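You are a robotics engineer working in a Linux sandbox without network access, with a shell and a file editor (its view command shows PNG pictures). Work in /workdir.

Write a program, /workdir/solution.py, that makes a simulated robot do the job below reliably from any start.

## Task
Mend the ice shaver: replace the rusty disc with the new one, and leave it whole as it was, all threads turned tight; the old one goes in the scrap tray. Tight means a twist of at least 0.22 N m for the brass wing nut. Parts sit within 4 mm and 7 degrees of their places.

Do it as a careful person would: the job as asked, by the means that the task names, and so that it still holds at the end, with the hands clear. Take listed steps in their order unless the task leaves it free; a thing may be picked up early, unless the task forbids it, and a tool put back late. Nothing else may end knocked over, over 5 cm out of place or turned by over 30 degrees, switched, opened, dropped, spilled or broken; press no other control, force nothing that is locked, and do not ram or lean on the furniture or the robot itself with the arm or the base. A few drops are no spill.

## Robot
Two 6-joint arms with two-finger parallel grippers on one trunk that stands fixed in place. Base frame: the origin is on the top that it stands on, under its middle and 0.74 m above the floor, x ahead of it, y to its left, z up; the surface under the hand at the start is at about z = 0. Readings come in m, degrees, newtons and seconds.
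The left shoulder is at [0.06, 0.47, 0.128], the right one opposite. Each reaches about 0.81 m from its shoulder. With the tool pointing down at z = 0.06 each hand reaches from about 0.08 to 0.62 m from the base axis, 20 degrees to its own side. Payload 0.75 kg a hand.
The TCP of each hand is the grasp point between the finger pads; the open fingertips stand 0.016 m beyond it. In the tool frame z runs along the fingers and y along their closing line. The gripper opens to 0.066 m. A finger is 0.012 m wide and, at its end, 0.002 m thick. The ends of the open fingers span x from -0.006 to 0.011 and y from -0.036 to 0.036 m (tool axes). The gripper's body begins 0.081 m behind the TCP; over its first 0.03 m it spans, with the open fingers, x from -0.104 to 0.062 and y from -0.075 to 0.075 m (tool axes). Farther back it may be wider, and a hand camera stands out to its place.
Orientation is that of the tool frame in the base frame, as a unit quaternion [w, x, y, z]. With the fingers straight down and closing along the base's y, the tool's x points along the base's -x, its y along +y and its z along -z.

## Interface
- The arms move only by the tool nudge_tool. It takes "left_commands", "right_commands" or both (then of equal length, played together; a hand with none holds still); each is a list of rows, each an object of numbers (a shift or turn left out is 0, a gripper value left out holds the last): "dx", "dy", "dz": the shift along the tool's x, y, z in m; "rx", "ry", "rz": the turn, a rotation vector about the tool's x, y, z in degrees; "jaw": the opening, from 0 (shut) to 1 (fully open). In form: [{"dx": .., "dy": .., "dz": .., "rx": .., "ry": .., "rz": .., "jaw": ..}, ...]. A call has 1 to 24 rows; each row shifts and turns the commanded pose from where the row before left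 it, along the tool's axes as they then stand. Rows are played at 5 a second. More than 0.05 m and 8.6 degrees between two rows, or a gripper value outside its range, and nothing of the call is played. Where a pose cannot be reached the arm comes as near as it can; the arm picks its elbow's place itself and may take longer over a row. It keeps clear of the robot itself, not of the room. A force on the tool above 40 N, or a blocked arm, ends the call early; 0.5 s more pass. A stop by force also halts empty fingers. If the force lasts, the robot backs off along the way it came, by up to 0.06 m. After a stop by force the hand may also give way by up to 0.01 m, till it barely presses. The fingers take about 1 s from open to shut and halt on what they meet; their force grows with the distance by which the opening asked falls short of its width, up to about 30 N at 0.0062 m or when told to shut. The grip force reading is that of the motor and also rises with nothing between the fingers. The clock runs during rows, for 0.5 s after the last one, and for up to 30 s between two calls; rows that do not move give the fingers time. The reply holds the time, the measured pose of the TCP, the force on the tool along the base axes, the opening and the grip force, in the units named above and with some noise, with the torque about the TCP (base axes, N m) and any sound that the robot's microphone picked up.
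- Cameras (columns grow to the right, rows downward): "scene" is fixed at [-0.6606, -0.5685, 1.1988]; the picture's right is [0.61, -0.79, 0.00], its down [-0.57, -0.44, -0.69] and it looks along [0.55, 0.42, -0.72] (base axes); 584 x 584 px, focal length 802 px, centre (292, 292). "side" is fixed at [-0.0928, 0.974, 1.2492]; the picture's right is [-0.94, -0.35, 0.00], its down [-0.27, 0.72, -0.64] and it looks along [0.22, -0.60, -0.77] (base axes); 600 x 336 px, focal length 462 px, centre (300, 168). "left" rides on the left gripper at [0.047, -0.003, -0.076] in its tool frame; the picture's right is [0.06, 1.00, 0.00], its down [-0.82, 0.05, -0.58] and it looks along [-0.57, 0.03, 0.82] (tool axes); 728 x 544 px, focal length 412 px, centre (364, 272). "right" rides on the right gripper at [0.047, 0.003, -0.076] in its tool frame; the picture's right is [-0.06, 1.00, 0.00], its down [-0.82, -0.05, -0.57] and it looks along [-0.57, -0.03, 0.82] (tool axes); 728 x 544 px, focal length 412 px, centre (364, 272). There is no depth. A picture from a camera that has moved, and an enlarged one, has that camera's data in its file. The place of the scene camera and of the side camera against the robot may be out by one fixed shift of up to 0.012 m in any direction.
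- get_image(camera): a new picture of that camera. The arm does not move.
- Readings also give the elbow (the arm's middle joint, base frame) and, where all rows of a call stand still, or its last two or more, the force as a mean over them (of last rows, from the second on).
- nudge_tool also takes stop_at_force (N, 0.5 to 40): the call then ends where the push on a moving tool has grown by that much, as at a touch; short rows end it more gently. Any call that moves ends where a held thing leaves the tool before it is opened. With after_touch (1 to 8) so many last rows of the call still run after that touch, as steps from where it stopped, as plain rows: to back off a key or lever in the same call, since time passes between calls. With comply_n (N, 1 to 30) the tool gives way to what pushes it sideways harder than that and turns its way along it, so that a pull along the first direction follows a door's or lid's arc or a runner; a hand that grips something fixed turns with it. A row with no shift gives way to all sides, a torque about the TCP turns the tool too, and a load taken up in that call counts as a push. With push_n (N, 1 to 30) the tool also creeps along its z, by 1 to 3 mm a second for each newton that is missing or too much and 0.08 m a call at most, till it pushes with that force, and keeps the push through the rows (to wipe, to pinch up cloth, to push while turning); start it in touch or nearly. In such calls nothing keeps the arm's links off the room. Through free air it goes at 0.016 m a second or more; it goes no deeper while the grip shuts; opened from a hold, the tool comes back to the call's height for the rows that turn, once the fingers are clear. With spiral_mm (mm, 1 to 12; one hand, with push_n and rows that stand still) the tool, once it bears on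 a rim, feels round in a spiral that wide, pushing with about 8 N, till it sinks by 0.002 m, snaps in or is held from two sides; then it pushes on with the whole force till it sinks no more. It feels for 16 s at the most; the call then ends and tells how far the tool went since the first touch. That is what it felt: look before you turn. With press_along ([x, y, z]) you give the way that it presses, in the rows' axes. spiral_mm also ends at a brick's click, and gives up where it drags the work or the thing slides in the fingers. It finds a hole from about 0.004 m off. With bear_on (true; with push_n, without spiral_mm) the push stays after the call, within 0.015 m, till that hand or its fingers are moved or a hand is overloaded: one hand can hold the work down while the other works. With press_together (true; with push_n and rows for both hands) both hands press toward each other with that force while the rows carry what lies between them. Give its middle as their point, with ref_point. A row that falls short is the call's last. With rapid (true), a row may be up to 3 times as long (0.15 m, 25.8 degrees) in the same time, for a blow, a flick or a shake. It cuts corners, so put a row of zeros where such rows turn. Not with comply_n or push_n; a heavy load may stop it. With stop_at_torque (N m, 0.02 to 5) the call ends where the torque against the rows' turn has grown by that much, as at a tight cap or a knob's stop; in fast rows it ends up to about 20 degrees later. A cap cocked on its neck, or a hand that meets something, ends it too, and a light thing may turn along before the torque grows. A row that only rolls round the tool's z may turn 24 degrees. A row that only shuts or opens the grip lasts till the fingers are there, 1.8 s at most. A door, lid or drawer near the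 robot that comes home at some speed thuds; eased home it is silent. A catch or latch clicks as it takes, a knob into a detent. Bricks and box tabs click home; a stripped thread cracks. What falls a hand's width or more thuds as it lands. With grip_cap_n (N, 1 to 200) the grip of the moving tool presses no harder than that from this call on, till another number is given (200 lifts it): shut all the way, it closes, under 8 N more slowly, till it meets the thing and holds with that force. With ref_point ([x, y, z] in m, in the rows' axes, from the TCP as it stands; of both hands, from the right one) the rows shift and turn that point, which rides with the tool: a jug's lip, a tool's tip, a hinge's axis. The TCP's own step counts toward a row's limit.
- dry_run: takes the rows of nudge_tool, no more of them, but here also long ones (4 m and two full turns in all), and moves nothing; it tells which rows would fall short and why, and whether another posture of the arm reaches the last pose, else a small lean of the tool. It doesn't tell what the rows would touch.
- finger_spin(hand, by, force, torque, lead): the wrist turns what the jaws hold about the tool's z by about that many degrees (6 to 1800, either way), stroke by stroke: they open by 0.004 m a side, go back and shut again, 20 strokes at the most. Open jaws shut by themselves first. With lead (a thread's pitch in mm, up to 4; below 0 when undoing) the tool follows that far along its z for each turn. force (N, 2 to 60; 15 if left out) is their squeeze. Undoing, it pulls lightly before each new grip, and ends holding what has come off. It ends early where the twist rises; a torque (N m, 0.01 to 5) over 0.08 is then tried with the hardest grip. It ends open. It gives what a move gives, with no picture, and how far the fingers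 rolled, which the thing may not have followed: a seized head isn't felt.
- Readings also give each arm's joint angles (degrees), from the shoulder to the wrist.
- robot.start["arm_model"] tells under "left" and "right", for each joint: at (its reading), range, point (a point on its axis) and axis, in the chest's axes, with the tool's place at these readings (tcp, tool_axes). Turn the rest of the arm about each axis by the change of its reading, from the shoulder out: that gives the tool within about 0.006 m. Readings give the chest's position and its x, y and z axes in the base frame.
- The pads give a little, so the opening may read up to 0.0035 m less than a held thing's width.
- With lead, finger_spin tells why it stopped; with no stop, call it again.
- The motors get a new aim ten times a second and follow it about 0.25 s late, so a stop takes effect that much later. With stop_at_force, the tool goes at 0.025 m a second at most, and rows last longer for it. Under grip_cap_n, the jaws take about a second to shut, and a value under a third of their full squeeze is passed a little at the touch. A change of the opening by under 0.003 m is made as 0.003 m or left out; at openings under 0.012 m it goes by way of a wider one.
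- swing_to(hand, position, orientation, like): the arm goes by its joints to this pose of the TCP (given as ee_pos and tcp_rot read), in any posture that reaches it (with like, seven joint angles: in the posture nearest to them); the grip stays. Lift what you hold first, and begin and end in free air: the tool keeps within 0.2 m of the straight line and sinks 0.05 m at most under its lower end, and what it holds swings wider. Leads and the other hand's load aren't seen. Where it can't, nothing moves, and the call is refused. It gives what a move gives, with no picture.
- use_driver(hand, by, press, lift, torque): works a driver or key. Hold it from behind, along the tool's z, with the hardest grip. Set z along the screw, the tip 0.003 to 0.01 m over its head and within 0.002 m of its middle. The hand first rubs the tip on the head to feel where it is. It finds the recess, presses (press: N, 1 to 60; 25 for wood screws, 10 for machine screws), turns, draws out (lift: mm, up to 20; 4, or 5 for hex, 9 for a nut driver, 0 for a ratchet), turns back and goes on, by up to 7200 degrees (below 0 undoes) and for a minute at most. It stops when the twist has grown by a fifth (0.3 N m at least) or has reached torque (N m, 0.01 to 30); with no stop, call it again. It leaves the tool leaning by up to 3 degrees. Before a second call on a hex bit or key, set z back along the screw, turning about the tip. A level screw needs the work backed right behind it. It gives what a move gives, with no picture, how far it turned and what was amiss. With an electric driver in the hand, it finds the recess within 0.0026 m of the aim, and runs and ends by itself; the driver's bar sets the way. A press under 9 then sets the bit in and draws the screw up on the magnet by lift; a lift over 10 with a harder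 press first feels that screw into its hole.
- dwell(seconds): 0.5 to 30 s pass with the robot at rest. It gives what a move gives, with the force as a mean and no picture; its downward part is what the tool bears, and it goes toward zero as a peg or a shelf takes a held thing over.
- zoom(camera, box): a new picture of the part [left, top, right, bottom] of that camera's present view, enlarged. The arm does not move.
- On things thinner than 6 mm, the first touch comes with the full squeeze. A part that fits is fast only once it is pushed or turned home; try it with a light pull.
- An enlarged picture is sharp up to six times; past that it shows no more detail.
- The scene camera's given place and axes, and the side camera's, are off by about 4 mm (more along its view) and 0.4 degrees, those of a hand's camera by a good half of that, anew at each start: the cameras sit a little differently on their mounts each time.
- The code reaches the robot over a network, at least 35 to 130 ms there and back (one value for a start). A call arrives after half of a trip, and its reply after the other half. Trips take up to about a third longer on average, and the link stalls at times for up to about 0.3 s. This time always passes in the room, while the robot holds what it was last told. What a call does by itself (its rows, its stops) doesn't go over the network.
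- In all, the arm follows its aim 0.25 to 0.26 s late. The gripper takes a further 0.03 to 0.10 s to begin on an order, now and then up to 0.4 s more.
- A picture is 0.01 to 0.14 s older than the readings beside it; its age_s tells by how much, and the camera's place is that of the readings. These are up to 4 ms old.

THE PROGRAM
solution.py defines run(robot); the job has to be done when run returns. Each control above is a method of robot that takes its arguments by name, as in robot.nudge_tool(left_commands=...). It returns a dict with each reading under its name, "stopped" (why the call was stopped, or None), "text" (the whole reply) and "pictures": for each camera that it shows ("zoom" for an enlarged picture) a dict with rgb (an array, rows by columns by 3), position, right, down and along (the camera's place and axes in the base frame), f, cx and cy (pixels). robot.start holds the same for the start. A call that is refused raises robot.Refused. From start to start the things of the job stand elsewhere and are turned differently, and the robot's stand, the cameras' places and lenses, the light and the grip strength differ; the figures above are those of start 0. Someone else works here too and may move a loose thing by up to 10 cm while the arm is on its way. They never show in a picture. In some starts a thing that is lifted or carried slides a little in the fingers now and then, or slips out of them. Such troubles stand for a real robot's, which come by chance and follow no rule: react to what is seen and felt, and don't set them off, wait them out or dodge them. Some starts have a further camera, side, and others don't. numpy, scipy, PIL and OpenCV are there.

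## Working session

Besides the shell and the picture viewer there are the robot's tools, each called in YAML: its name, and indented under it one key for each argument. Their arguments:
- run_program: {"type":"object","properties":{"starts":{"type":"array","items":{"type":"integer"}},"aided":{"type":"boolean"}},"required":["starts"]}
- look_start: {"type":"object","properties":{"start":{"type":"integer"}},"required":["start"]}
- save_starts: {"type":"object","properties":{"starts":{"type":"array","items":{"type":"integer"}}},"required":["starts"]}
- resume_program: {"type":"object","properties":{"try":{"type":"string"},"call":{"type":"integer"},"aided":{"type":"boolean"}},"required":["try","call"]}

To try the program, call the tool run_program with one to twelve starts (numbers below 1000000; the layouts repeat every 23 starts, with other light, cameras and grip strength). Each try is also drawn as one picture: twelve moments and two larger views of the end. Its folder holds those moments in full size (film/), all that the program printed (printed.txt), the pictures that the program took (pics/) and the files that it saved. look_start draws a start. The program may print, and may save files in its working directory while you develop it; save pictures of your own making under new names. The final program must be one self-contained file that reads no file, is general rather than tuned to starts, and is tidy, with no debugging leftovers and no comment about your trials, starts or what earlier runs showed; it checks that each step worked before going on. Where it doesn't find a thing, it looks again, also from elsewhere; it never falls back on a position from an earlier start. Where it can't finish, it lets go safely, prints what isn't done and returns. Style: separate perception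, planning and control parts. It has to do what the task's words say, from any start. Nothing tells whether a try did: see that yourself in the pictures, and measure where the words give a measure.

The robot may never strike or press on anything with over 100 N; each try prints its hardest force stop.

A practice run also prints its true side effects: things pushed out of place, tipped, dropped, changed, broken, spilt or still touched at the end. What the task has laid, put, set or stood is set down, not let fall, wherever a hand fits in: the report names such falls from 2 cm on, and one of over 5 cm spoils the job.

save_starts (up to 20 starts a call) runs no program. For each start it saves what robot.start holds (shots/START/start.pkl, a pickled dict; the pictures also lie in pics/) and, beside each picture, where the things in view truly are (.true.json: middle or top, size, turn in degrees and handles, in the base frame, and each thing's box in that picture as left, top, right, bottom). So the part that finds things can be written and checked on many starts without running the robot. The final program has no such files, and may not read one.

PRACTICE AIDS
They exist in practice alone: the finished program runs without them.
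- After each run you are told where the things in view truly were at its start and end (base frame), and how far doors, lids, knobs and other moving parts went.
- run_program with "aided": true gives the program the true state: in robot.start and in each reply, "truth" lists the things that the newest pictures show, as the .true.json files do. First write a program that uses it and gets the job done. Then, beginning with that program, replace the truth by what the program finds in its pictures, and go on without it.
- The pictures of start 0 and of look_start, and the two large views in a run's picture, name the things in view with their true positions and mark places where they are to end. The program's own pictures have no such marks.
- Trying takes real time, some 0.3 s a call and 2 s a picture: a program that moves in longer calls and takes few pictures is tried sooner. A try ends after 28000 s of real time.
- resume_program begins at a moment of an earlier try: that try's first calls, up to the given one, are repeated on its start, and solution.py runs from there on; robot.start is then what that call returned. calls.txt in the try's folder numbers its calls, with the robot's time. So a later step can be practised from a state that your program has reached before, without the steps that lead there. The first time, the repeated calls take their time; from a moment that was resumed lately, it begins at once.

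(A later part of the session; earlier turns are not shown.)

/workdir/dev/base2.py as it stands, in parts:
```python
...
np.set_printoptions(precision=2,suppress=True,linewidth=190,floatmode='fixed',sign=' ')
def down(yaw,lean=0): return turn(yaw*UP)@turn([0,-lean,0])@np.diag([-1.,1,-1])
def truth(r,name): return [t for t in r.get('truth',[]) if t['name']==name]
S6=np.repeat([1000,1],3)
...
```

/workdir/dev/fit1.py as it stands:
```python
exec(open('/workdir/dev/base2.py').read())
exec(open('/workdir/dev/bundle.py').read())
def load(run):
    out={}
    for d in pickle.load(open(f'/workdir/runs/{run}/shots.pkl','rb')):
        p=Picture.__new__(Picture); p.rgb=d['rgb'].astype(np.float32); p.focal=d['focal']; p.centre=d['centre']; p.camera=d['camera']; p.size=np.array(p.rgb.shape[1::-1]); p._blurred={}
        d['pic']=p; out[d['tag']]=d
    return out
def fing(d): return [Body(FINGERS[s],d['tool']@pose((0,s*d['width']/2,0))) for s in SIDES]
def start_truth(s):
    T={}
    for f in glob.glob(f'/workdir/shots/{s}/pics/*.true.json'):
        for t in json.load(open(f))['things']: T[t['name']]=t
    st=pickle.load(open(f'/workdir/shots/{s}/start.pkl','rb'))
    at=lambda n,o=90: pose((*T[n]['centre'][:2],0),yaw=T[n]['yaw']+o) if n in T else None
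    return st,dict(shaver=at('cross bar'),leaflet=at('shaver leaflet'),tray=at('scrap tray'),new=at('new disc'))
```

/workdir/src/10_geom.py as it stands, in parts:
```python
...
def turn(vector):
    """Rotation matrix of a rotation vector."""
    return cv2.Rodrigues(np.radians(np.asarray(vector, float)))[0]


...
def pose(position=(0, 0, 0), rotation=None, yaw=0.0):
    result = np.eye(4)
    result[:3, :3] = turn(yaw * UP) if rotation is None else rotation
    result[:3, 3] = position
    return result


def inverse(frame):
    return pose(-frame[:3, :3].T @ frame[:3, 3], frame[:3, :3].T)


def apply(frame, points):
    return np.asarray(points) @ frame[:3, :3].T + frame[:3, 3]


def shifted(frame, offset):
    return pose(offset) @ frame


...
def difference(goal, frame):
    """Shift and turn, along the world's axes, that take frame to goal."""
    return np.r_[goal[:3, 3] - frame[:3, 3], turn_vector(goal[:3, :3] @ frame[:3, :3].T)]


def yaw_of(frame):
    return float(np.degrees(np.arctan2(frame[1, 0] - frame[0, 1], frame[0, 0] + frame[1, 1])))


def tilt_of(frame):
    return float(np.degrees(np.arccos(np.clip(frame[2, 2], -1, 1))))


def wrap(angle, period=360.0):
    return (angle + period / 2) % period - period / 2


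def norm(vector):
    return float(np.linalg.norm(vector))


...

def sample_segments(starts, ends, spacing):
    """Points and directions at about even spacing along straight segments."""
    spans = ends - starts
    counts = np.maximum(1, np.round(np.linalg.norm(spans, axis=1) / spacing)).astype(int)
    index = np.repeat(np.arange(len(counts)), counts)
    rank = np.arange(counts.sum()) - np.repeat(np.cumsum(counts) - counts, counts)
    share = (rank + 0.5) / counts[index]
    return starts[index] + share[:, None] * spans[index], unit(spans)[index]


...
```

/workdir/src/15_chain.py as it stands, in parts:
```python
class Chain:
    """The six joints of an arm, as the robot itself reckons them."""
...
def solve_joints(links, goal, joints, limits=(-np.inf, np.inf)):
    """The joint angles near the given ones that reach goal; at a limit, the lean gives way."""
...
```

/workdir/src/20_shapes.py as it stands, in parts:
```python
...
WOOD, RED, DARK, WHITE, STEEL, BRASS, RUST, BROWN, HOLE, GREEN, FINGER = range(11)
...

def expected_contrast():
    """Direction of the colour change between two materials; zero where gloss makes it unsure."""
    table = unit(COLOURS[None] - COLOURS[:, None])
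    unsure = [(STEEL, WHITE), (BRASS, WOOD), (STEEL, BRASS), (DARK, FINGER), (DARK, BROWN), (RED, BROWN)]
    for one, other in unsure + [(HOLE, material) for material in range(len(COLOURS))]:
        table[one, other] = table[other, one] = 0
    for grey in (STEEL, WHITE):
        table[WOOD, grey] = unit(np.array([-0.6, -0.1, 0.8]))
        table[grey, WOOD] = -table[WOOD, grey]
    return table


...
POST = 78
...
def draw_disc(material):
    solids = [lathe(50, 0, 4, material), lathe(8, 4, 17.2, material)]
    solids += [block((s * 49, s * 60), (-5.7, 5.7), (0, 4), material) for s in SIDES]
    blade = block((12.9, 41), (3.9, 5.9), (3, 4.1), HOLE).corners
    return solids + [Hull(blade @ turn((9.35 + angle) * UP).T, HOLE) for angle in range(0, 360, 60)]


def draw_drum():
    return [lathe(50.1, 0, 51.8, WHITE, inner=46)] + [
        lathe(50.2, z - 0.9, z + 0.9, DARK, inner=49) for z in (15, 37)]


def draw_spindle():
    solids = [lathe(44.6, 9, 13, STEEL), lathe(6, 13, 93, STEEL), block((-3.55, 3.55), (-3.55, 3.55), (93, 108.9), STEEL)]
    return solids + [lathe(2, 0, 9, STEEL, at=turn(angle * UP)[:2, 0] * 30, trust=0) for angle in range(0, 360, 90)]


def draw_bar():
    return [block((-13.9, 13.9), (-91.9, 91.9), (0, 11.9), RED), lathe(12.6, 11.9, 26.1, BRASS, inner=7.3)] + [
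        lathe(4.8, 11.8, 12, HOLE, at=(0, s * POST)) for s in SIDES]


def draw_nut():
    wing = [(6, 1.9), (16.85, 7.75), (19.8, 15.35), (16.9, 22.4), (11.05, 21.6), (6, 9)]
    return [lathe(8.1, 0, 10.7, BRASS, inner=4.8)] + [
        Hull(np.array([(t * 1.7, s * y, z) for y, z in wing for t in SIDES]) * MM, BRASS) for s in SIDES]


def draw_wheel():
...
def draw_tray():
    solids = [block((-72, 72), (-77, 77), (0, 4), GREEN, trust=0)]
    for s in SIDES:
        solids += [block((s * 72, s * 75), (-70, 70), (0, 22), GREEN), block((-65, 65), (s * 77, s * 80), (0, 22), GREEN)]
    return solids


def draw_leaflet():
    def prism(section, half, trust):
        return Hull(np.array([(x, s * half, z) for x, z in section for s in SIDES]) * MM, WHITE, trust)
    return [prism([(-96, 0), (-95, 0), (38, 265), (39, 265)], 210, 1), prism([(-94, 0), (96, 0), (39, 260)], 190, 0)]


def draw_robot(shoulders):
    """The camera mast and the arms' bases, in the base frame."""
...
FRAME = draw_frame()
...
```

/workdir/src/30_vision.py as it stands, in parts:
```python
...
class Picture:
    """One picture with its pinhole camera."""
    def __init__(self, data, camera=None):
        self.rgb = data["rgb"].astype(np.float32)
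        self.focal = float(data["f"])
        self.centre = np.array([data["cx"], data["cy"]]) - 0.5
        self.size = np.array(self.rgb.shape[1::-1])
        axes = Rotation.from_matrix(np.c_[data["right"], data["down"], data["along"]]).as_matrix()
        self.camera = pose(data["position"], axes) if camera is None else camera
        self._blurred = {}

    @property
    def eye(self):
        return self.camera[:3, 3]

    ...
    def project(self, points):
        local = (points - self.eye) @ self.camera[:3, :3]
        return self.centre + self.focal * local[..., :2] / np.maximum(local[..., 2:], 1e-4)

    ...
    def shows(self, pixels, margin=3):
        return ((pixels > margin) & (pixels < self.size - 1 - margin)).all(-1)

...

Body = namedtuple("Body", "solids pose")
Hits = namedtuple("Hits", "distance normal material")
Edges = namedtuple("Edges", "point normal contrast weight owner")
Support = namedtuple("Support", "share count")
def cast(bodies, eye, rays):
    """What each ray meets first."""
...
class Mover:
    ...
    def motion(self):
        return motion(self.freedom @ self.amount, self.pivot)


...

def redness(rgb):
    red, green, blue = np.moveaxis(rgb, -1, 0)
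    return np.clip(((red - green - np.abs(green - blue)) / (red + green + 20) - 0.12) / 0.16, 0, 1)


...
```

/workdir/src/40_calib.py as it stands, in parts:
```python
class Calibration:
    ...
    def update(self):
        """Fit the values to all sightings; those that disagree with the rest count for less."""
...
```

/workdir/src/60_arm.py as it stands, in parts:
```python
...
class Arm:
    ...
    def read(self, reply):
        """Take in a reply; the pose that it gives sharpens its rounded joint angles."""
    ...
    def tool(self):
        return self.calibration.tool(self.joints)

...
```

View /tmp/m.png

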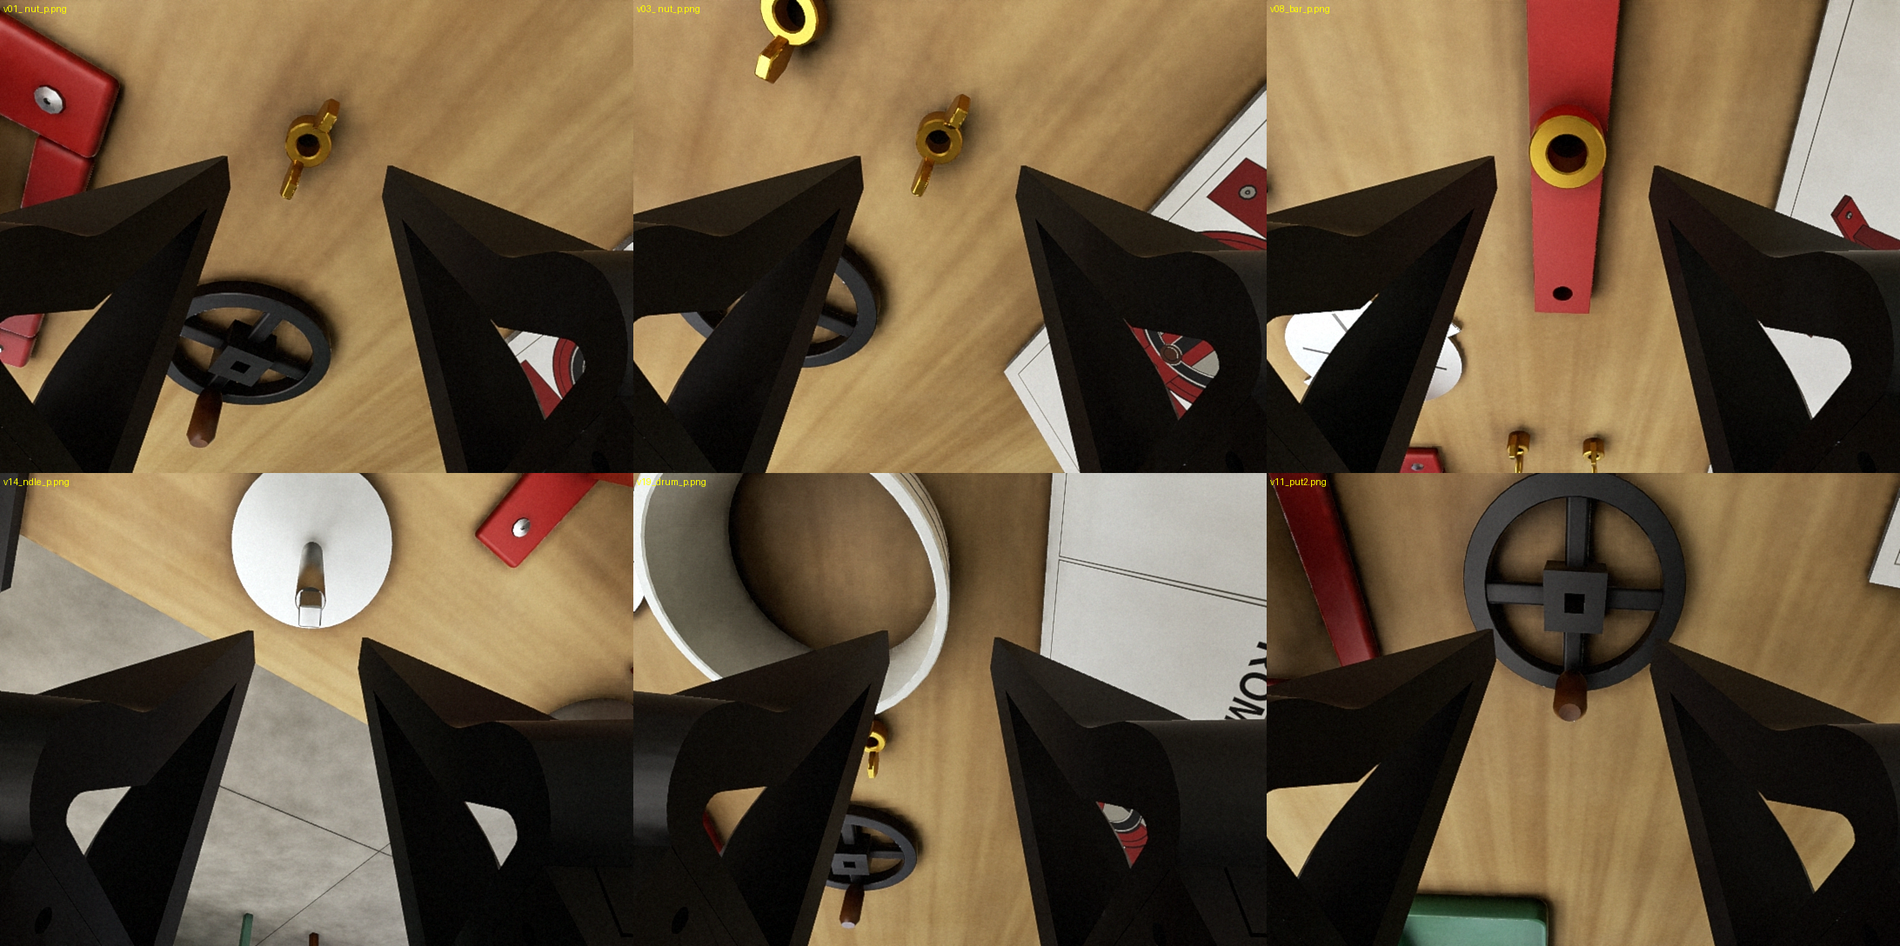

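```bash
cd /workdir; sed -i 's/prism(\[(-96, 0), (-95, 0), (38, 265), (39, 265)\], 210, 1), prism(\[(-94, 0), (96, 0), (39, 260)\], 190, 0)/prism([(-96, 1), (-95, 0), (57, 264), (58, 263)], 210, 1), prism([(-94, 0), (96, 0), (57, 258)], 205, 0)/' src/20_shapes.py; cat runs/013_start3/solution.py; cut -c1-190 runs/013_start3/printed.txt | head -90; cat > /tmp/t.py <<'EOF'
exec(open('/workdir/dev/fit1.py').read())
st,T=start_truth(3); ch=Chain(st['arm_model']['left'],np.array(st['chest position']))
for r in np.arange(0.12,0.62,0.03):
    ok=[]
    j=np.array([0,0,90,0,90,0.])
    for z in np.arange(0.02,0.5,0.01):
        G=pose((0.06+r,0.47,z),down(0)); j=solve_joints(ch.links,G,j,ch.limits); d=difference(G,ch.tool(j))
        if norm(d[:3])<.001 and norm(d[3:])<0.5: ok.append(z)
        if z<0.025: j0=j
    print('%.2f'%r,(round(min(ok),2),round(max(ok),2)) if ok else None,j0)
EOF
python3 /tmp/t.py
```

```text
exec(open('/workdir/dev/base2.py').read())
def run(robot):
    w=W(robot,'/workdir/runs/012_start3/state_nutoff.pkl')
    L,R=w.L,w.R
    def roll(a,n=1,still=0):
        L.aim=L.aim+[0,0,0,0,0,a]; L.send([{'rz':-a/n}]*n+[{}]*still); 
        r=L.reply; print('roll yaw %.1f lag %.2f z %.1f w %.4f'%(yaw_of(L.tool@np.diag([-1,1,-1,1])),(L.aim-L.joints)[5]-L.middle[5],L.tool[2,3]*1000,L.width),r['left_wrist_torque'],r['left_force'],r['text'] if 'sound' in r['text'] else '')
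    w.go(L,(0,0.078,0.194),0,settle=True,step=0.005)
    for z in(0.191,0.189,0.187,0.186):
        w.go(L,(0,0.078,z),0,free=False); w.say('down')
    w.tr('nut'); w.snap('on',R,(0,.078,0.175),0.02)
    for i in range(6): roll(-30,2)
    w.tr('nut'); T=L.tool
    L.move(raised(T,0.002),free=False); w.say('pull'); w.snap('pull',R,(0,.078,0.175),0.02)
    L.move(T,free=False); z=T[2,3]
    for k in range(10):
        L.jaws(0.055); z-=0.0006
        w.go(L,(0,0.078,z),0)
        L.jaws(0); 
        if k==9: break
        roll(-180,8); w.tr('nut')
    w.save('tight')
    for i in range(30):
        roll(-6,1,2)
        if (L.aim-L.joints)[5]-L.middle[5]<-4 or L.reply['left_wrist_torque'][2]>0.6: break
        if i%3==0: w.snap(f't{i}',L,(0,.078,0.175),0.03); w.tr('nut')
    w.snap('end',L,(0,.078,0.175),0.03); w.tr('nut'); print(L.reply['text'])
settle [-0.23 -0.27 -0.47  0.11 -0.23 -0.47] -> [-0.23 -0.27 -0.47  0.11 -0.23 -0.47] 0 True
down t 295.1 tool [   0.09   77.98  190.82] yaw 0.2 w 0.0147 F [1.3, -1.2, 4.9] M [0.22, 0.17, 0.03] None
down t 295.9 tool [ -0.40  78.63 188.05] yaw 0.0 w 0.015 F [0.1, -0.8, 2.5] M [0.15, 0.11, 0.03] None
down t 296.6 tool [ -0.40  78.62 188.04] yaw 0.0 w 0.0147 F [1.8, -1.6, 13.3] M [0.32, 0.03, 0.02] None
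down t 297.4 tool [ -0.41  78.72 187.95] yaw -0.1 w 0.0147 F [-0.4, -1.5, 14.4] M [0.35, 0.07, 0.02] None
   truth brass wing nut [0.13, 0.178, 0.18] [0.04, 0.017, 0.023] 156.0 0 [0.168, 0.192]
   truth brass wing nut [0.13, 0.022, 0.173] [0.04, 0.017, 0.023] -90.0 0 [0.162, 0.185]
roll yaw -29.3 lag -0.69 z 187.9 w 0.0147 [0.32, 0.09, 0.01] [-0.3, -0.8, 14.7] 
roll yaw -59.2 lag -0.82 z 187.7 w 0.0147 [0.34, 0.16, 0.01] [0.2, 2.5, 12.5] 
roll yaw -89.2 lag -0.81 z 187.5 w 0.0147 [0.35, 0.09, 0.02] [-0.8, 2.9, 12.9] 
roll yaw -119.4 lag -0.47 z 187.5 w 0.0147 [0.39, -0.14, 0.05] [-1.6, 3.5, 11.4] 
roll yaw -149.2 lag -0.68 z 187.4 w 0.0147 [0.34, 0.05, 0.0] [-0.9, 3.3, 9.4] 
roll yaw -179.2 lag -0.69 z 187.3 w 0.0147 [0.34, 0.15, 0.04] [-0.7, 1.5, 10.9] 
   truth brass wing nut [0.13, 0.178, 0.179] [0.04, 0.017, 0.023] -22.0 0 [0.168, 0.191]
   truth brass wing nut [0.13, 0.022, 0.173] [0.04, 0.017, 0.023] -90.0 0 [0.162, 0.185]
pull t 304.1 tool [   0.07   78.94  187.53] yaw -179.3 w 0.0147 F [0.8, -3.0, -13.0] M [-0.24, 0.02, 0.06] None
roll yaw -179.3 lag -0.51 z 186.7 w 0.0147 [0.12, 0.01, 0.05] [-1.4, 3.4, 0.4] 
   truth brass wing nut [0.13, 0.178, 0.179] [0.04, 0.017, 0.023] 158.0 0 [0.167, 0.19]
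   truth brass wing nut [0.13, 0.022, 0.173] [0.04, 0.017, 0.023] -90.0 0 [0.162, 0.185]
roll yaw -178.6 lag -0.96 z 185.6 w 0.0147 [0.22, 0.15, 0.04] [1.3, -3.5, 0.1] 
   truth brass wing nut [0.13, 0.178, 0.178] [0.04, 0.017, 0.023] -21.0 0 [0.167, 0.19]
   truth brass wing nut [0.13, 0.022, 0.173] [0.04, 0.017, 0.023] -90.0 0 [0.162, 0.185]
roll yaw -179.1 lag -0.78 z 186.6 w 0.0147 [-0.22, 0.05, 0.08] [-1.6, 6.8, 0.5] 
   truth brass wing nut [0.13, 0.178, 0.178] [0.04, 0.017, 0.023] 160.0 0 [0.166, 0.189]
   truth brass wing nut [0.13, 0.022, 0.173] [0.04, 0.017, 0.023] -90.0 0 [0.162, 0.185]
roll yaw -179.1 lag -0.73 z 183.9 w 0.0147 [-0.15, -0.02, 0.01] [0.0, -1.2, 3.2] 
   truth brass wing nut [0.13, 0.178, 0.177] [0.04, 0.017, 0.023] -21.0 0 [0.165, 0.188]
   truth brass wing nut [0.13, 0.022, 0.173] [0.04, 0.017, 0.023] -90.0 0 [0.162, 0.185]
roll yaw -179.1 lag -0.87 z 183.6 w 0.0147 [-0.13, 0.05, 0.1] [-0.8, 2.0, -0.6] 
   truth brass wing nut [0.13, 0.178, 0.176] [0.04, 0.017, 0.023] 160.0 0 [0.165, 0.188]
   truth brass wing nut [0.13, 0.022, 0.173] [0.04, 0.017, 0.023] -90.0 0 [0.162, 0.185]
roll yaw -179.2 lag -0.69 z 183.3 w 0.0147 [0.05, 0.05, -0.01] [-2.3, 3.1, -0.6] 
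   truth brass wing nut [0.13, 0.178, 0.176] [0.04, 0.017, 0.023] -21.0 0 [0.164, 0.187]
   truth brass wing nut [0.13, 0.022, 0.173] [0.04, 0.017, 0.023] -90.0 0 [0.162, 0.185]
roll yaw -179.0 lag -0.80 z 182.7 w 0.0147 [0.25, 0.0, 0.03] [0.2, -2.9, -0.2] 
   truth brass wing nut [0.13, 0.178, 0.175] [0.04, 0.017, 0.023] 160.0 0 [0.164, 0.187]
   truth brass wing nut [0.13, 0.022, 0.173] [0.04, 0.017, 0.023] -90.0 0 [0.162, 0.185]
roll yaw -178.8 lag -0.94 z 182.2 w 0.0150 [-0.14, 0.16, 0.05] [0.8, 0.9, 4.9] 
   truth brass wing nut [0.13, 0.178, 0.174] [0.04, 0.017, 0.023] -20.0 0 [0.163, 0.186]
   truth brass wing nut [0.13, 0.022, 0.173] [0.04, 0.017, 0.023] -90.0 0 [0.162, 0.185]
roll yaw -178.8 lag -1.09 z 181.6 w 0.0150 [-0.32, 0.19, 0.09] [-1.4, 4.5, 0.1] 
   truth brass wing nut [0.13, 0.178, 0.174] [0.04, 0.017, 0.023] 160.0 0 [0.162, 0.185]
   truth brass wing nut [0.13, 0.022, 0.173] [0.04, 0.017, 0.023] -90.0 0 [0.162, 0.185]
SAVED tight call 311
roll yaw -5.4 lag -0.66 z 180.2 w 0.0147 [0.12, 0.14, 0.04] [1.4, -7.0, 1.2] 
   truth brass wing nut [0.13, 0.178, 0.174] [0.04, 0.017, 0.023] 154.0 0 [0.162, 0.185]
   truth brass wing nut [0.13, 0.022, 0.173] [0.04, 0.017, 0.023] -90.0 0 [0.162, 0.185]
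roll yaw -11.0 lag -1.04 z 180.2 w 0.0147 [0.17, 0.08, 0.04] [1.3, -6.0, 2.4] 
roll yaw -17.6 lag -0.41 z 180.2 w 0.0147 [0.05, -0.06, 0.07] [-0.6, -5.1, -0.6] 
roll yaw -23.0 lag -0.98 z 180.2 w 0.0147 [0.16, 0.18, 0.04] [1.5, -5.8, 1.7] 
   truth brass wing nut [0.13, 0.178, 0.174] [0.04, 0.017, 0.023] 136.0 0 [0.162, 0.185]
   truth brass wing nut [0.13, 0.022, 0.173] [0.04, 0.017, 0.023] -90.0 0 [0.162, 0.185]
roll yaw -29.2 lag -0.93 z 180.1 w 0.0147 [-0.27, 0.12, 0.1] [1.3, -3.1, 0.2] 
roll yaw -35.1 lag -1.02 z 180.1 w 0.0147 [0.17, 0.14, 0.05] [-0.1, -6.0, 1.1] 
roll yaw -41.1 lag -1.00 z 180.1 w 0.0147 [-0.28, 0.11, 0.09] [0.9, -2.3, -0.7] 
   truth brass wing nut [0.13, 0.178, 0.174] [0.04, 0.017, 0.023] 118.0 0 [0.162, 0.185]
   truth brass wing nut [0.13, 0.022, 0.173] [0.04, 0.017, 0.023] -90.0 0 [0.162, 0.185]
roll yaw -47.2 lag -0.90 z 180.1 w 0.0147 [0.15, 0.14, 0.07] [0.6, -6.9, 1.7] 
roll yaw -53.2 lag -0.88 z 180.1 w 0.0147 [0.13, 0.17, 0.06] [1.4, -6.1, 1.1] 
roll yaw -59.4 lag -0.69 z 180.1 w 0.0147 [0.03, -0.05, 0.03] [-0.4, -4.5, 1.3] 
   truth brass wing nut [0.13, 0.178, 0.174] [0.04, 0.017, 0.023] 99.0 0 [0.162, 0.185]
   truth brass wing nut [0.13, 0.022, 0.173] [0.04, 0.017, 0.023] -90.0 0 [0.162, 0.185]
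roll yaw -65.3 lag -0.76 z 180.0 w 0.0147 [0.1, 0.15, 0.03] [0.4, -5.2, 1.2] 
roll yaw -70.9 lag -1.24 z 180.0 w 0.0147 [-0.29, 0.18, 0.09] [0.5, -2.0, -0.2] 
roll yaw -76.7 lag -1.28 z 180.0 w 0.0147 [-0.18, -0.19, 0.19] [0.3, -3.2, -1.1] 
   truth brass wing nut [0.13, 0.178, 0.174] [0.04, 0.017, 0.023] 82.0 0 [0.162, 0.185]
   truth brass wing nut [0.13, 0.022, 0.173] [0.04, 0.017, 0.023] -90.0 0 [0.162, 0.185]
roll yaw -82.0 lag -1.96 z 180.0 w 0.0147 [0.01, 0.05, 0.21] [0.6, -5.0, 0.2] 
roll yaw -88.2 lag -1.82 z 180.1 w 0.0150 [-0.06, -0.04, 0.29] [-1.1, -2.1, -0.7] 
roll yaw -94.0 lag -1.97 z 179.9 w 0.0154 [-0.07, 0.1, 0.26] [-0.2, -1.2, -0.2] 
   truth brass wing nut [0.13, 0.178, 0.174] [0.04, 0.017, 0.023] 75.0 0 [0.162, 0.185]
   truth brass wing nut [0.13, 0.022, 0.173] [0.04, 0.017, 0.023] -90.0 0 [0.162, 0.185]
roll yaw -100.4 lag -1.50 z 180.1 w 0.0156 [-0.17, 0.04, 0.19] [0.0, -0.2, 0.2] 
roll yaw -107.5 lag -0.38 z 179.9 w 0.0152 [0.11, -0.14, 0.06] [1.1, -0.6, 3.3] 
roll yaw -113.0 lag -0.67 z 180.0 w 0.0147 [0.08, 0.08, 0.1] [1.0, 0.5, 3.7] 
   truth brass wing nut [0.13, 0.178, 0.174] [0.04, 0.017, 0.023] 75.0 0 [0.162, 0.185]
   truth brass wing nut [0.13, 0.022, 0.173] [0.04, 0.017, 0.023] -90.0 0 [0.162, 0.185]
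roll yaw -118.8 lag -0.86 z 179.9 w 0.0143 [0.06, -0.02, 0.13] [-0.3, 2.7, 2.2] 
roll yaw -123.8 lag -1.78 z 179.9 w 0.0143 [-0.06, 0.03, 0.24] [-0.4, 5.7, 0.0] 
roll yaw -128.7 lag -2.76 z 179.9 w 0.0143 [0.25, 0.1, 0.36] [1.7, 0.5, 3.4] 
   truth brass wing nut [0.13, 0.178, 0.174] [0.04, 0.017, 0.023] 71.0 0 [0.162, 0.185]
   truth brass wing nut [0.13, 0.022, 0.173] [0.04, 0.017, 0.023] -90.0 0 [0.162, 0.185]
roll yaw -134.1 lag -3.33 z 179.9 w 0.0143 [0.36, 0.07, 0.5] [1.8, 1.3, 3.4] 
roll yaw -139.1 lag -4.26 z 179.8 w 0.0145 [-0.09, 0.03, 0.65] [0.5, 4.2, 0.4] 
   truth brass wing nut [0.13, 0.178, 0.174] [0.04, 0.017, 0.023] 63.0 0 [0.162, 0.185]
   truth brass wing nut [0.13, 0.022, 0.173] [0.04, 0.017, 0.023] -90.0 0 [0.162, 0.185]
time_s: 451.4
left_ee_pos: [0.1248, 0.1819, 0.1823]
left_tcp_rot: [0.002, 0.927, 0.374, -0.04]
left_force: [0.5, 4.2, 0.4]
0.12 (np.float64(0.02), np.float64(0.37)) [ -0.07 -31.96 162.36   0.01  49.64  -0.11]
0.15 (np.float64(0.02), np.float64(0.39)) [ -0.06 -23.92 157.49   0.01  46.47  -0.10]
0.18 (np.float64(0.02), np.float64(0.39)) [ -0.05 -17.13 152.27   0.01  44.91  -0.09]
0.21 (np.float64(0.02), np.float64(0.4)) [ -0.04 -11.20 146.77   0.01  44.47  -0.09]
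0.24 (np.float64(0.02), np.float64(0.4)) [ -0.04  -5.83 141.03   0.01  44.84  -0.08]
0.27 (np.float64(0.02), np.float64(0.4)) [ -0.03  -0.84 135.06   0.01  45.82  -0.08]
0.30 (np.float64(0.02), np.float64(0.4)) [ -0.03   3.90 128.84   0.01  47.30  -0.08]
0.33 (np.float64(0.02), np.float64(0.39)) [ -0.03   8.50 122.36   0.01  49.18  -0.07]
0.36 (np.float64(0.02), np.float64(0.38)) [ -0.03  13.04 115.57   0.01  51.44  -0.07]
0.39 (np.float64(0.02), np.float64(0.37)) [ -0.02  17.59 108.41   0.01  54.04  -0.07]
0.42 (np.float64(0.02), np.float64(0.35)) [ -0.02  22.23 100.80   0.01  57.01  -0.07]
0.45 (np.float64(0.02), np.float64(0.32)) [-0.02 27.05 92.61  0.01 60.38 -0.06]
0.48 (np.float64(0.02), np.float64(0.29)) [-0.02 32.16 83.66  0.01 64.23 -0.06]
0.51 (np.float64(0.02), np.float64(0.25)) [-0.02 37.74 73.60  0.01 68.71 -0.06]
0.54 (np.float64(0.02), np.float64(0.2)) [-0.02 44.13 61.77  0.01 74.14 -0.06]
0.57 (np.float64(0.02), np.float64(0.13)) [-0.02 52.21 46.44  0.00 81.40 -0.06]
0.60 (np.float64(0.02), np.float64(0.02)) [-0.02 68.50 14.38  0.00 96.76 -0.06]
```

```bash
cd /workdir; python3 - <<'EOF'
s=open('src/10_geom.py').read()
s=s.replace('''def inverse(frame):''','''def down(yaw, lean=0.0):
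    """The tool pointing down, or leaning, with its camera looking along yaw."""
    return turn(yaw * UP) @ turn([0, -lean, 0]) @ np.diag([-1.0, 1, -1])


def inverse(frame):''')
s=s.replace('''def tilt_of(frame):''','''def heading_of(tool):
    return yaw_of(tool @ np.diag([-1, 1, -1, 1]))


def tilt_of(frame):''')
s=s.replace('''def sample_segments(''','''def grid(centre, reach, step):
    """Points on a level square grid, within reach of centre."""
    ticks = np.arange(-int(reach / step), int(reach / step) + 1) * step
    offsets = np.stack(np.meshgrid(ticks, ticks, 0.0), -1).reshape(-1, 3)
    return centre + offsets[np.linalg.norm(offsets, axis=1) <= reach * 1.01]


def sample_segments(''')
open('src/10_geom.py','w').write(s)

s=open('src/20_shapes.py').read()
s=s.replace('''

def expected_contrast():''','''
# Mean and spread of log(red / green), log(green / blue) and log(green), against the table's wood.
TINTS = {WOOD: ((0, 0, -0.15), (0.05, 0.06, 0.4)), RED: ((1.0, -0.25, -1.2), (0.27, 0.14, 0.6)),
         DARK: ((-0.14, -0.32, -1.5), (0.12, 0.13, 0.4)), WHITE: ((-0.16, -0.35, 0.1), (0.06, 0.07, 0.45)),
         STEEL: ((-0.16, -0.35, 0), (0.06, 0.07, 0.45)), BRASS: ((0.2, 0.75, -0.7), (0.3, 0.25, 0.9)),
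         RUST: ((0.35, 0.04, -0.85), (0.08, 0.13, 0.45)), GREEN: ((-0.65, -0.1, -0.3), (0.08, 0.08, 0.45))}


def expected_contrast():''')
s+='''

def grips(x, ys, z, headings):
    """Poses of the tool on a part; the offsets, in millimetres, are those at heading 0."""
    return [pose(yaw=heading) @ pose(np.array([x, y, z]) * MM, down(0)) for heading in headings for y in ys]


# home: its pose in the shaver; period: the turn that leaves it alike; opening and width: the jaws
# before and after gripping it; entry: its height over home where it comes free; mate: the loose
# part that it has to meet, and gate: the height over home by which it has met it.
Part = namedtuple("Part", "solids home period grips opening width entry mate gate", defaults=(None, 0.0))

WHEEL, BAR, SPINDLE, DRUM = "hand wheel", "cross bar", "press spindle", "ice drum"
OLD_DISC, NEW_DISC, NUTS = "rusty disc", "new disc", ("left wing nut", "right wing nut")
SHAVER, TRAY, LEAFLET, ROBOT = "shaver's frame", "scrap tray", "leaflet", "robot"

PARTS = {
    WHEEL: Part(draw_wheel(), pose(0.185 * UP), 360, grips(3, [0], 28, (-90, 90)), 0.045, 0.0264, 0.016, SPINDLE, 0.010),
    BAR: Part(draw_bar(), pose(0.150 * UP), 180, grips(3, [0], 21, (-90, 90)), 0.05, 0.0277, 0.051, SPINDLE, 0.031),
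    SPINDLE: Part(draw_spindle(), pose(0.092 * UP), 90, grips(3, [0], 111.5, (-90, 0, 180)), 0.03, 0.0075, 0.046,
                  DRUM, 0.030),
    DRUM: Part(draw_drum(), pose(0.086 * UP), 15, grips(3, (48.2, -48.2), 50, (-90, 90)), 0.03, 0.002, 0.008)}
PARTS.update({name: Part(draw_disc(material), pose(0.082 * UP), 180, grips(3, [0], 23.5, range(0, 360, 15)),
                         0.04, 0.0154, 0.012) for name, material in ((OLD_DISC, RUST), (NEW_DISC, STEEL))})
PARTS.update({name: Part(draw_nut(), pose((0, side * POST * MM, 0.1622)), 180, grips(0, [0], 19.5, (-90, 90)),
                         0.04, 0.0155, 0.007) for name, side in zip(NUTS, (1, -1))})
PITCH = 1.2 * MM
'''
open('src/20_shapes.py','w').write(s)

s=open('src/30_vision.py').read()
s=s.replace('''        self._blurred = {}
''','''        self._blurred, self._likeness = {}, {}
''')
s=s.replace('''

Body = namedtuple(''','''
    def likeness(self, material):
        """How much each pixel looks like a material (0 to 1), whatever the light."""
        if material not in self._likeness:
            red, green, blue = np.moveaxis(np.log(cv2.GaussianBlur(self.rgb, (0, 0), 0.8) + 8), -1, 0)
            tints = np.stack([red - green, green - blue, green], -1)
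            wood = tints[::3, ::3][((tints > (0, 0.27, 4.2)) & (tints < (0.4, 0.7, 5.6))).all(-1)[::3, ::3]]
            mean, spread = TINTS[material]
            centre = mean + (np.median(wood, axis=0) if len(wood) > 500 else np.array([0.19, 0.4, 5.0]))
            distance = (((tints - centre) / spread) ** 2).sum(-1)
            self._likeness[material] = (1 / (1 + (distance / 6) ** 3)).astype(np.float32)
        return self._likeness[material]

    def pixel_grid(self, cell, margin=0):
        """The middles of square cells that tile the picture and a margin of cells round it."""
        columns, rows = (np.arange(-margin, count + margin) for count in self.size // cell)
        return (np.stack(np.meshgrid(columns, rows), -1) + 0.5) * cell - 0.5


Body = namedtuple(''')
a=s.index('def redness')
s=s[:a]+'''def materials_at(picture, bodies, pixels):
    return cast(bodies, picture.eye, picture.rays(pixels.reshape(-1, 2))).material.reshape(pixels.shape[:2])


def aim_at_red(picture, bodies, others, reach, cell=6):
    """Turn of the camera that lays the drawn red paint over the red in the picture."""
    margin = int(reach / cell) + 1
    inner, outer = picture.pixel_grid(cell), picture.pixel_grid(cell, margin)
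    seen = cv2.resize(picture.likeness(RED), inner.shape[1::-1], interpolation=cv2.INTER_AREA)
    seen = (seen - 0.4) * (materials_at(picture, others, inner) == WOOD)
    drawn = materials_at(picture, bodies, outer) == RED
    scores = cv2.matchTemplate(cv2.GaussianBlur(np.float32(drawn), (0, 0), 1), np.float32(seen), cv2.TM_CCORR)
    shift = (margin - np.array(np.unravel_index(scores.argmax(), scores.shape))[::-1]) * cell
    middle = outer[drawn].mean(0) if drawn.any() else picture.centre
    drawn_ray, seen_ray = picture.rays(np.array([middle, middle + shift]))
    return motion(np.r_[0, 0, 0, np.degrees(np.cross(seen_ray, drawn_ray))], picture.eye)


def placed(frame, bodies):
    return [Body(body.solids, frame @ body.pose) for body in bodies]


def corners_of(bodies):
    return np.vstack([apply(body.pose, solid.corners) for body in bodies for solid in body.solids])


class ColourSearch:
    """Looks for a thing by its colours, in the part of a picture that known bodies leave free."""

    UNKNOWN = 0.3

    def __init__(self, picture, known):
        self.picture = picture
        hidden = np.uint8(materials_at(picture, known, picture.pixel_grid(4)) != WOOD)
        self.hidden = cv2.resize(hidden, tuple(picture.size), interpolation=cv2.INTER_NEAREST) > 0
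        self.maps = {}

    def likeness(self, material, points):
        if material not in self.maps:
            self.maps[material] = np.pad(np.where(self.hidden, self.UNKNOWN, self.picture.likeness(material)),
                                         1, constant_values=self.UNKNOWN)
        pixels = np.clip(self.picture.project(points) + 1.5, 0, self.picture.size + 1).astype(int)
        return self.maps[material][pixels[..., 1], pixels[..., 0]]

    def scores(self, bodies, shifts, detail):
        """For each shift of the bodies: how well their colours match and differ from what is round them."""
        picture = self.picture
        pixels = picture.project(corners_of(bodies))
        low, high = pixels.min(0), pixels.max(0)
        ticks = np.linspace(1.15 * low - 0.15 * high, 1.15 * high - 0.15 * low, detail)
        rays = picture.rays(np.stack(np.meshgrid(*ticks.T), -1).reshape(-1, 2))
        hits = cast(bodies, picture.eye, rays)
        points = (picture.eye + hits.distance[:, None] * rays).astype(np.float32)
        inside = hits.material != WOOD
        if not inside.any():
            return np.zeros(len(shifts))
        size = 1 + 2 * (detail // 14)
        around = (cv2.dilate(np.uint8(inside).reshape(detail, detail), np.ones((size, size))).ravel() > 0) & ~inside
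        main = np.bincount(hits.material[inside]).argmax()
        total = -self.likeness(main, points[around] + shifts[:, None]).sum(1) / max(1, around.sum())
        for material in TINTS.keys() & set(hits.material[inside]):
            total += self.likeness(material, points[hits.material == material] + shifts[:, None]).sum(1) / inside.sum()
        return total

    def scan(self, thing, rests, places, detail):
        """The best score at each place, with the pose that gives it."""
        middle = places[np.linalg.norm(places - np.median(places, axis=0), axis=1).argmin()]
        table = np.array([self.scores(placed(shifted(rest, middle), thing), np.float32(places - middle), detail)
                          for rest in rests])
        return table.max(0), [shifted(rests[best], place) for best, place in zip(table.argmax(0), places)]

    def candidates(self, thing, period, centre, reach, rest=np.eye(4), count=3):
        """Likely poses of a thing (bodies in its own axes) that rests within reach of centre."""
        size = np.linalg.norm(corners_of(placed(rest, thing))[:, :2], axis=1).max()
        step = np.clip(size / 4, 6 * MM, 0.02)
        places = grid(centre, reach, step)
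        places = places[self.picture.shows(self.picture.project(places), -0.1 * self.picture.size[0])]
        found = []
        if len(places):
            coarse, fine = ([pose(yaw=yaw) @ rest for yaw in wrap(np.arange(0, period, by), period)] for by in (22.5, 7.5))
            scores, _ = self.scan(thing, coarse, places, 16)
            while len(found) < count and scores.max() > 0.2:
                peak = places[scores.argmax()]
                scores[np.linalg.norm(places - peak, axis=1) < size] = 0
                close, poses = self.scan(thing, fine, grid(peak, 1.34 * step, step / 3), 44)
                found.append((close.max(), poses[close.argmax()]))
        return sorted(found, key=lambda candidate: -candidate[0])
'''
open('src/30_vision.py','w').write(s)
s=open('dev/base2.py').read()
s=s.replace("def down(yaw,lean=0): return turn(yaw*UP)@turn([0,-lean,0])@np.diag([-1.,1,-1])\n","")
open('dev/base2.py','w').write(s)
s=open('dev/fit1.py').read().replace("p._blurred={}","p._blurred={}; p._likeness={}")
open('dev/fit1.py','w').write(s)
EOF
cat > /tmp/t.py <<'EOF'
exec(open('/workdir/dev/fit1.py').read())
rob=[Body(draw_robot([(0.06,0.47),(0.06,-0.47)]),pose())]
shaver=[Body(FRAME,pose())]+[Body(p.solids,p.home) for n,p in PARTS.items() if n!=NEW_DISC]
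def err(P,T,per): return '%5.0f %5.0f %4.0f'%(*((P-T)[:2,3]*1000),wrap(yaw_of(P)-yaw_of(T),per))
for s in range(23):
    st,T=start_truth(s); line='%2d'%s
    for c in('scene',):
        p=Picture(st['pictures'][c]); t=time.time()
        C=ColourSearch(p,rob).candidates(shaver,180,np.array([.2,0,0]),.5)
        line+=' | shaver '+' '.join('%.2f'%c[0] for c in C).ljust(15)+err(C[0][1],T['shaver'],180)+' %.1fs'%(time.time()-t); t=time.time()
        cs=ColourSearch(p,rob+placed(C[0][1],shaver))
        for n,so,per in(('leaflet',draw_leaflet(),360),('tray',draw_tray(),180),('new',PARTS[NEW_DISC].solids,180)):
            C=cs.candidates([Body(so,pose())],per,np.array([.25,0,0]),.8)
            line+=f' | {n} '+' '.join('%.2f'%c[0] for c in C).ljust(15)+(err(C[0][1],T[n],per) if C else ' '*16)+' %.1fs'%(time.time()-t); t=time.time()
    print(line,flush=True)
EOF
python3 /tmp/t.py
```

```text
 0 | shaver 0.59 0.31 0.28     3     0    0 0.8s | leaflet 0.54 0.47 0.43    -5    -3    1 0.9s | tray 0.84               0    -3    0 0.4s | new 0.54 0.48 0.40  -353   120  -38 0.8s
 1 | shaver 0.63 0.27 0.26    10     7    0 0.8s | leaflet 0.64 0.44 0.42    20    15    4 0.8s | tray 0.82              13     3    0 0.3s | new 0.51 0.41 0.38  -250    22   64 0.7s
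 2 | shaver 0.72 0.27 0.23    -3     0    0 0.8s | leaflet 0.77 0.51 0.39   -11    -7   -2 0.8s | tray 0.84               0     3    0 0.3s | new 0.79 0.47 0.47    -2    -2    4 0.7s
 3 | shaver 0.71 0.27 0.21    17    13    0 0.8s | leaflet 0.69 0.43 0.35    34    38    7 0.8s | tray 0.86              13    10    0 0.3s | new 0.57 0.45 0.42    15    15   -2 0.7s
 4 | shaver 0.59 0.32 0.31     3    13    0 0.8s | leaflet 0.74 0.52 0.39    -0    20    3 1.0s | tray 0.81               7    10    0 0.4s | new 0.67 0.47 0.46     6    19   -9 0.8s
 5 | shaver 0.71 0.34 0.32     3   -13    0 0.8s | leaflet 0.45 0.44 0.36    50    32   46 1.0s | tray 0.73              13   -37    0 0.4s | new 0.64 0.47 0.43     4   -18   -8 0.8s
 6 | shaver 0.50 0.25 0.25     0    13    0 0.8s | leaflet 0.72 0.45 0.42    -3    19   -1 0.9s | tray 0.85               3    10    0 0.3s | new 0.44 0.40 0.38   172  -113  -65 0.7s
 7 | shaver 0.67 0.37 0.37     0     0    0 0.8s | leaflet 0.67 0.50 0.46    -3    -5    3 1.0s | tray 0.74               3    -3    0 0.4s | new 0.86 0.47 0.45     2    -3    2 0.8s
 8 | shaver 0.67 0.34 0.29    -3    10    0 0.8s | leaflet 0.55 0.43 0.37     1     2    6 0.9s | tray 0.47               0     7    0 0.4s | new 0.51 0.45 0.42  -437    89  -16 0.8s
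 9 | shaver 0.70 0.25 0.23     3     7    0 0.8s | leaflet 0.71 0.38 0.33    -5     0    2 0.9s | tray 0.81               0     3    0 0.3s | new 0.67 0.47 0.41     2     6   -3 0.7s
10 | shaver 0.70 0.26 0.25    10     0    0 0.8s | leaflet 0.72 0.53 0.20     4    -7    2 0.8s | tray 0.85              13    -3    0 0.3s | new 0.81 0.46 0.45     4    -2  -87 0.7s
11 | shaver 0.74 0.37 0.36    10     0    0 0.8s | leaflet 0.53 0.43 0.36   -13    14   -6 0.9s | tray 0.82              13   -17    0 0.4s | new 0.82 0.47 0.45     7     4   -1 0.8s
12 | shaver 0.68 0.37 0.29     3    13    0 0.8s | leaflet 0.55 0.51 0.40    77   -52  136 0.9s | tray 0.54              13    23  -90 0.4s | new 0.46 0.44 0.43   265   -18  -68 0.8s
13 | shaver 0.73 0.36 0.13    -3     0    0 0.8s | leaflet 0.62 0.49 0.28    -8    -2    2 0.8s | tray 0.84               0     3    0 0.3s | new 0.88 0.48 0.46    -6     0   -4 0.7s
14 | shaver 0.62 0.31 0.31    -3    13    0 0.8s | leaflet 0.52 0.42 0.27    31    21   19 1.0s | tray 0.61               0    17   15 0.4s | new 0.47 0.45 0.45  -410  -637  -45 0.9s
15 | shaver 0.69 0.29 0.22    -3    13    0 0.8s | leaflet 0.65 0.52 0.31    -4     0    0 0.8s | tray 0.85               0    10    0 0.3s | new 0.80 0.45 0.43    -4    16   -4 0.7s
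16 | shaver 0.68 0.38 0.36    10    -7    0 0.8s | leaflet 0.51 0.45 0.40  -662  -249   -7 0.9s | tray 0.81              20   -17  -90 0.4s | new 0.81 0.45 0.37    13    -6   -2 0.8s
17 | shaver 0.65 0.30 0.26     3     7    0 0.8s | leaflet 0.56 0.34 0.33   -10    -2    3 1.0s | tray 0.42               7    -3    0 0.4s | new 0.81 0.42 0.38     3     7    4 0.9s
18 | shaver 0.62 0.26 0.21    10    13    0 0.8s | leaflet 0.69 0.39 0.39     9     7    7 0.9s | tray 0.81              13    10    0 0.3s | new 0.49 0.43 0.39  -300   -76  -55 0.7s
19 | shaver 0.70 0.36 0.28    10   -20    0 0.8s | leaflet 0.66 0.50 0.32     1   -32    2 0.8s | tray 0.84               7   -17    0 0.3s | new 0.60 0.47 0.38     8   -22  -24 0.7s
20 | shaver 0.67 0.33 0.33     3    -3    0 0.8s | leaflet 0.49 0.48 0.39  -662  -262  -12 1.0s | tray 0.65               7   -13    8 0.4s | new 0.54 0.43 0.38     2   -12  -22 0.8s
21 | shaver 0.63 0.31 0.31   -13     0    0 0.8s | leaflet 0.68 0.45 0.40   -15     2    4 1.0s | tray 0.44             -23   -23   68 0.4s | new 0.84 0.52 0.43   -16     0    4 0.8s
22 | shaver 0.68 0.38 0.30    10    -3    0 0.7s | leaflet 0.59 0.43 0.26    13    -1   -1 0.9s | tray 0.80              20   -13    0 0.4s | new 0.83 0.47 0.46    13    -5    2 0.8s
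```

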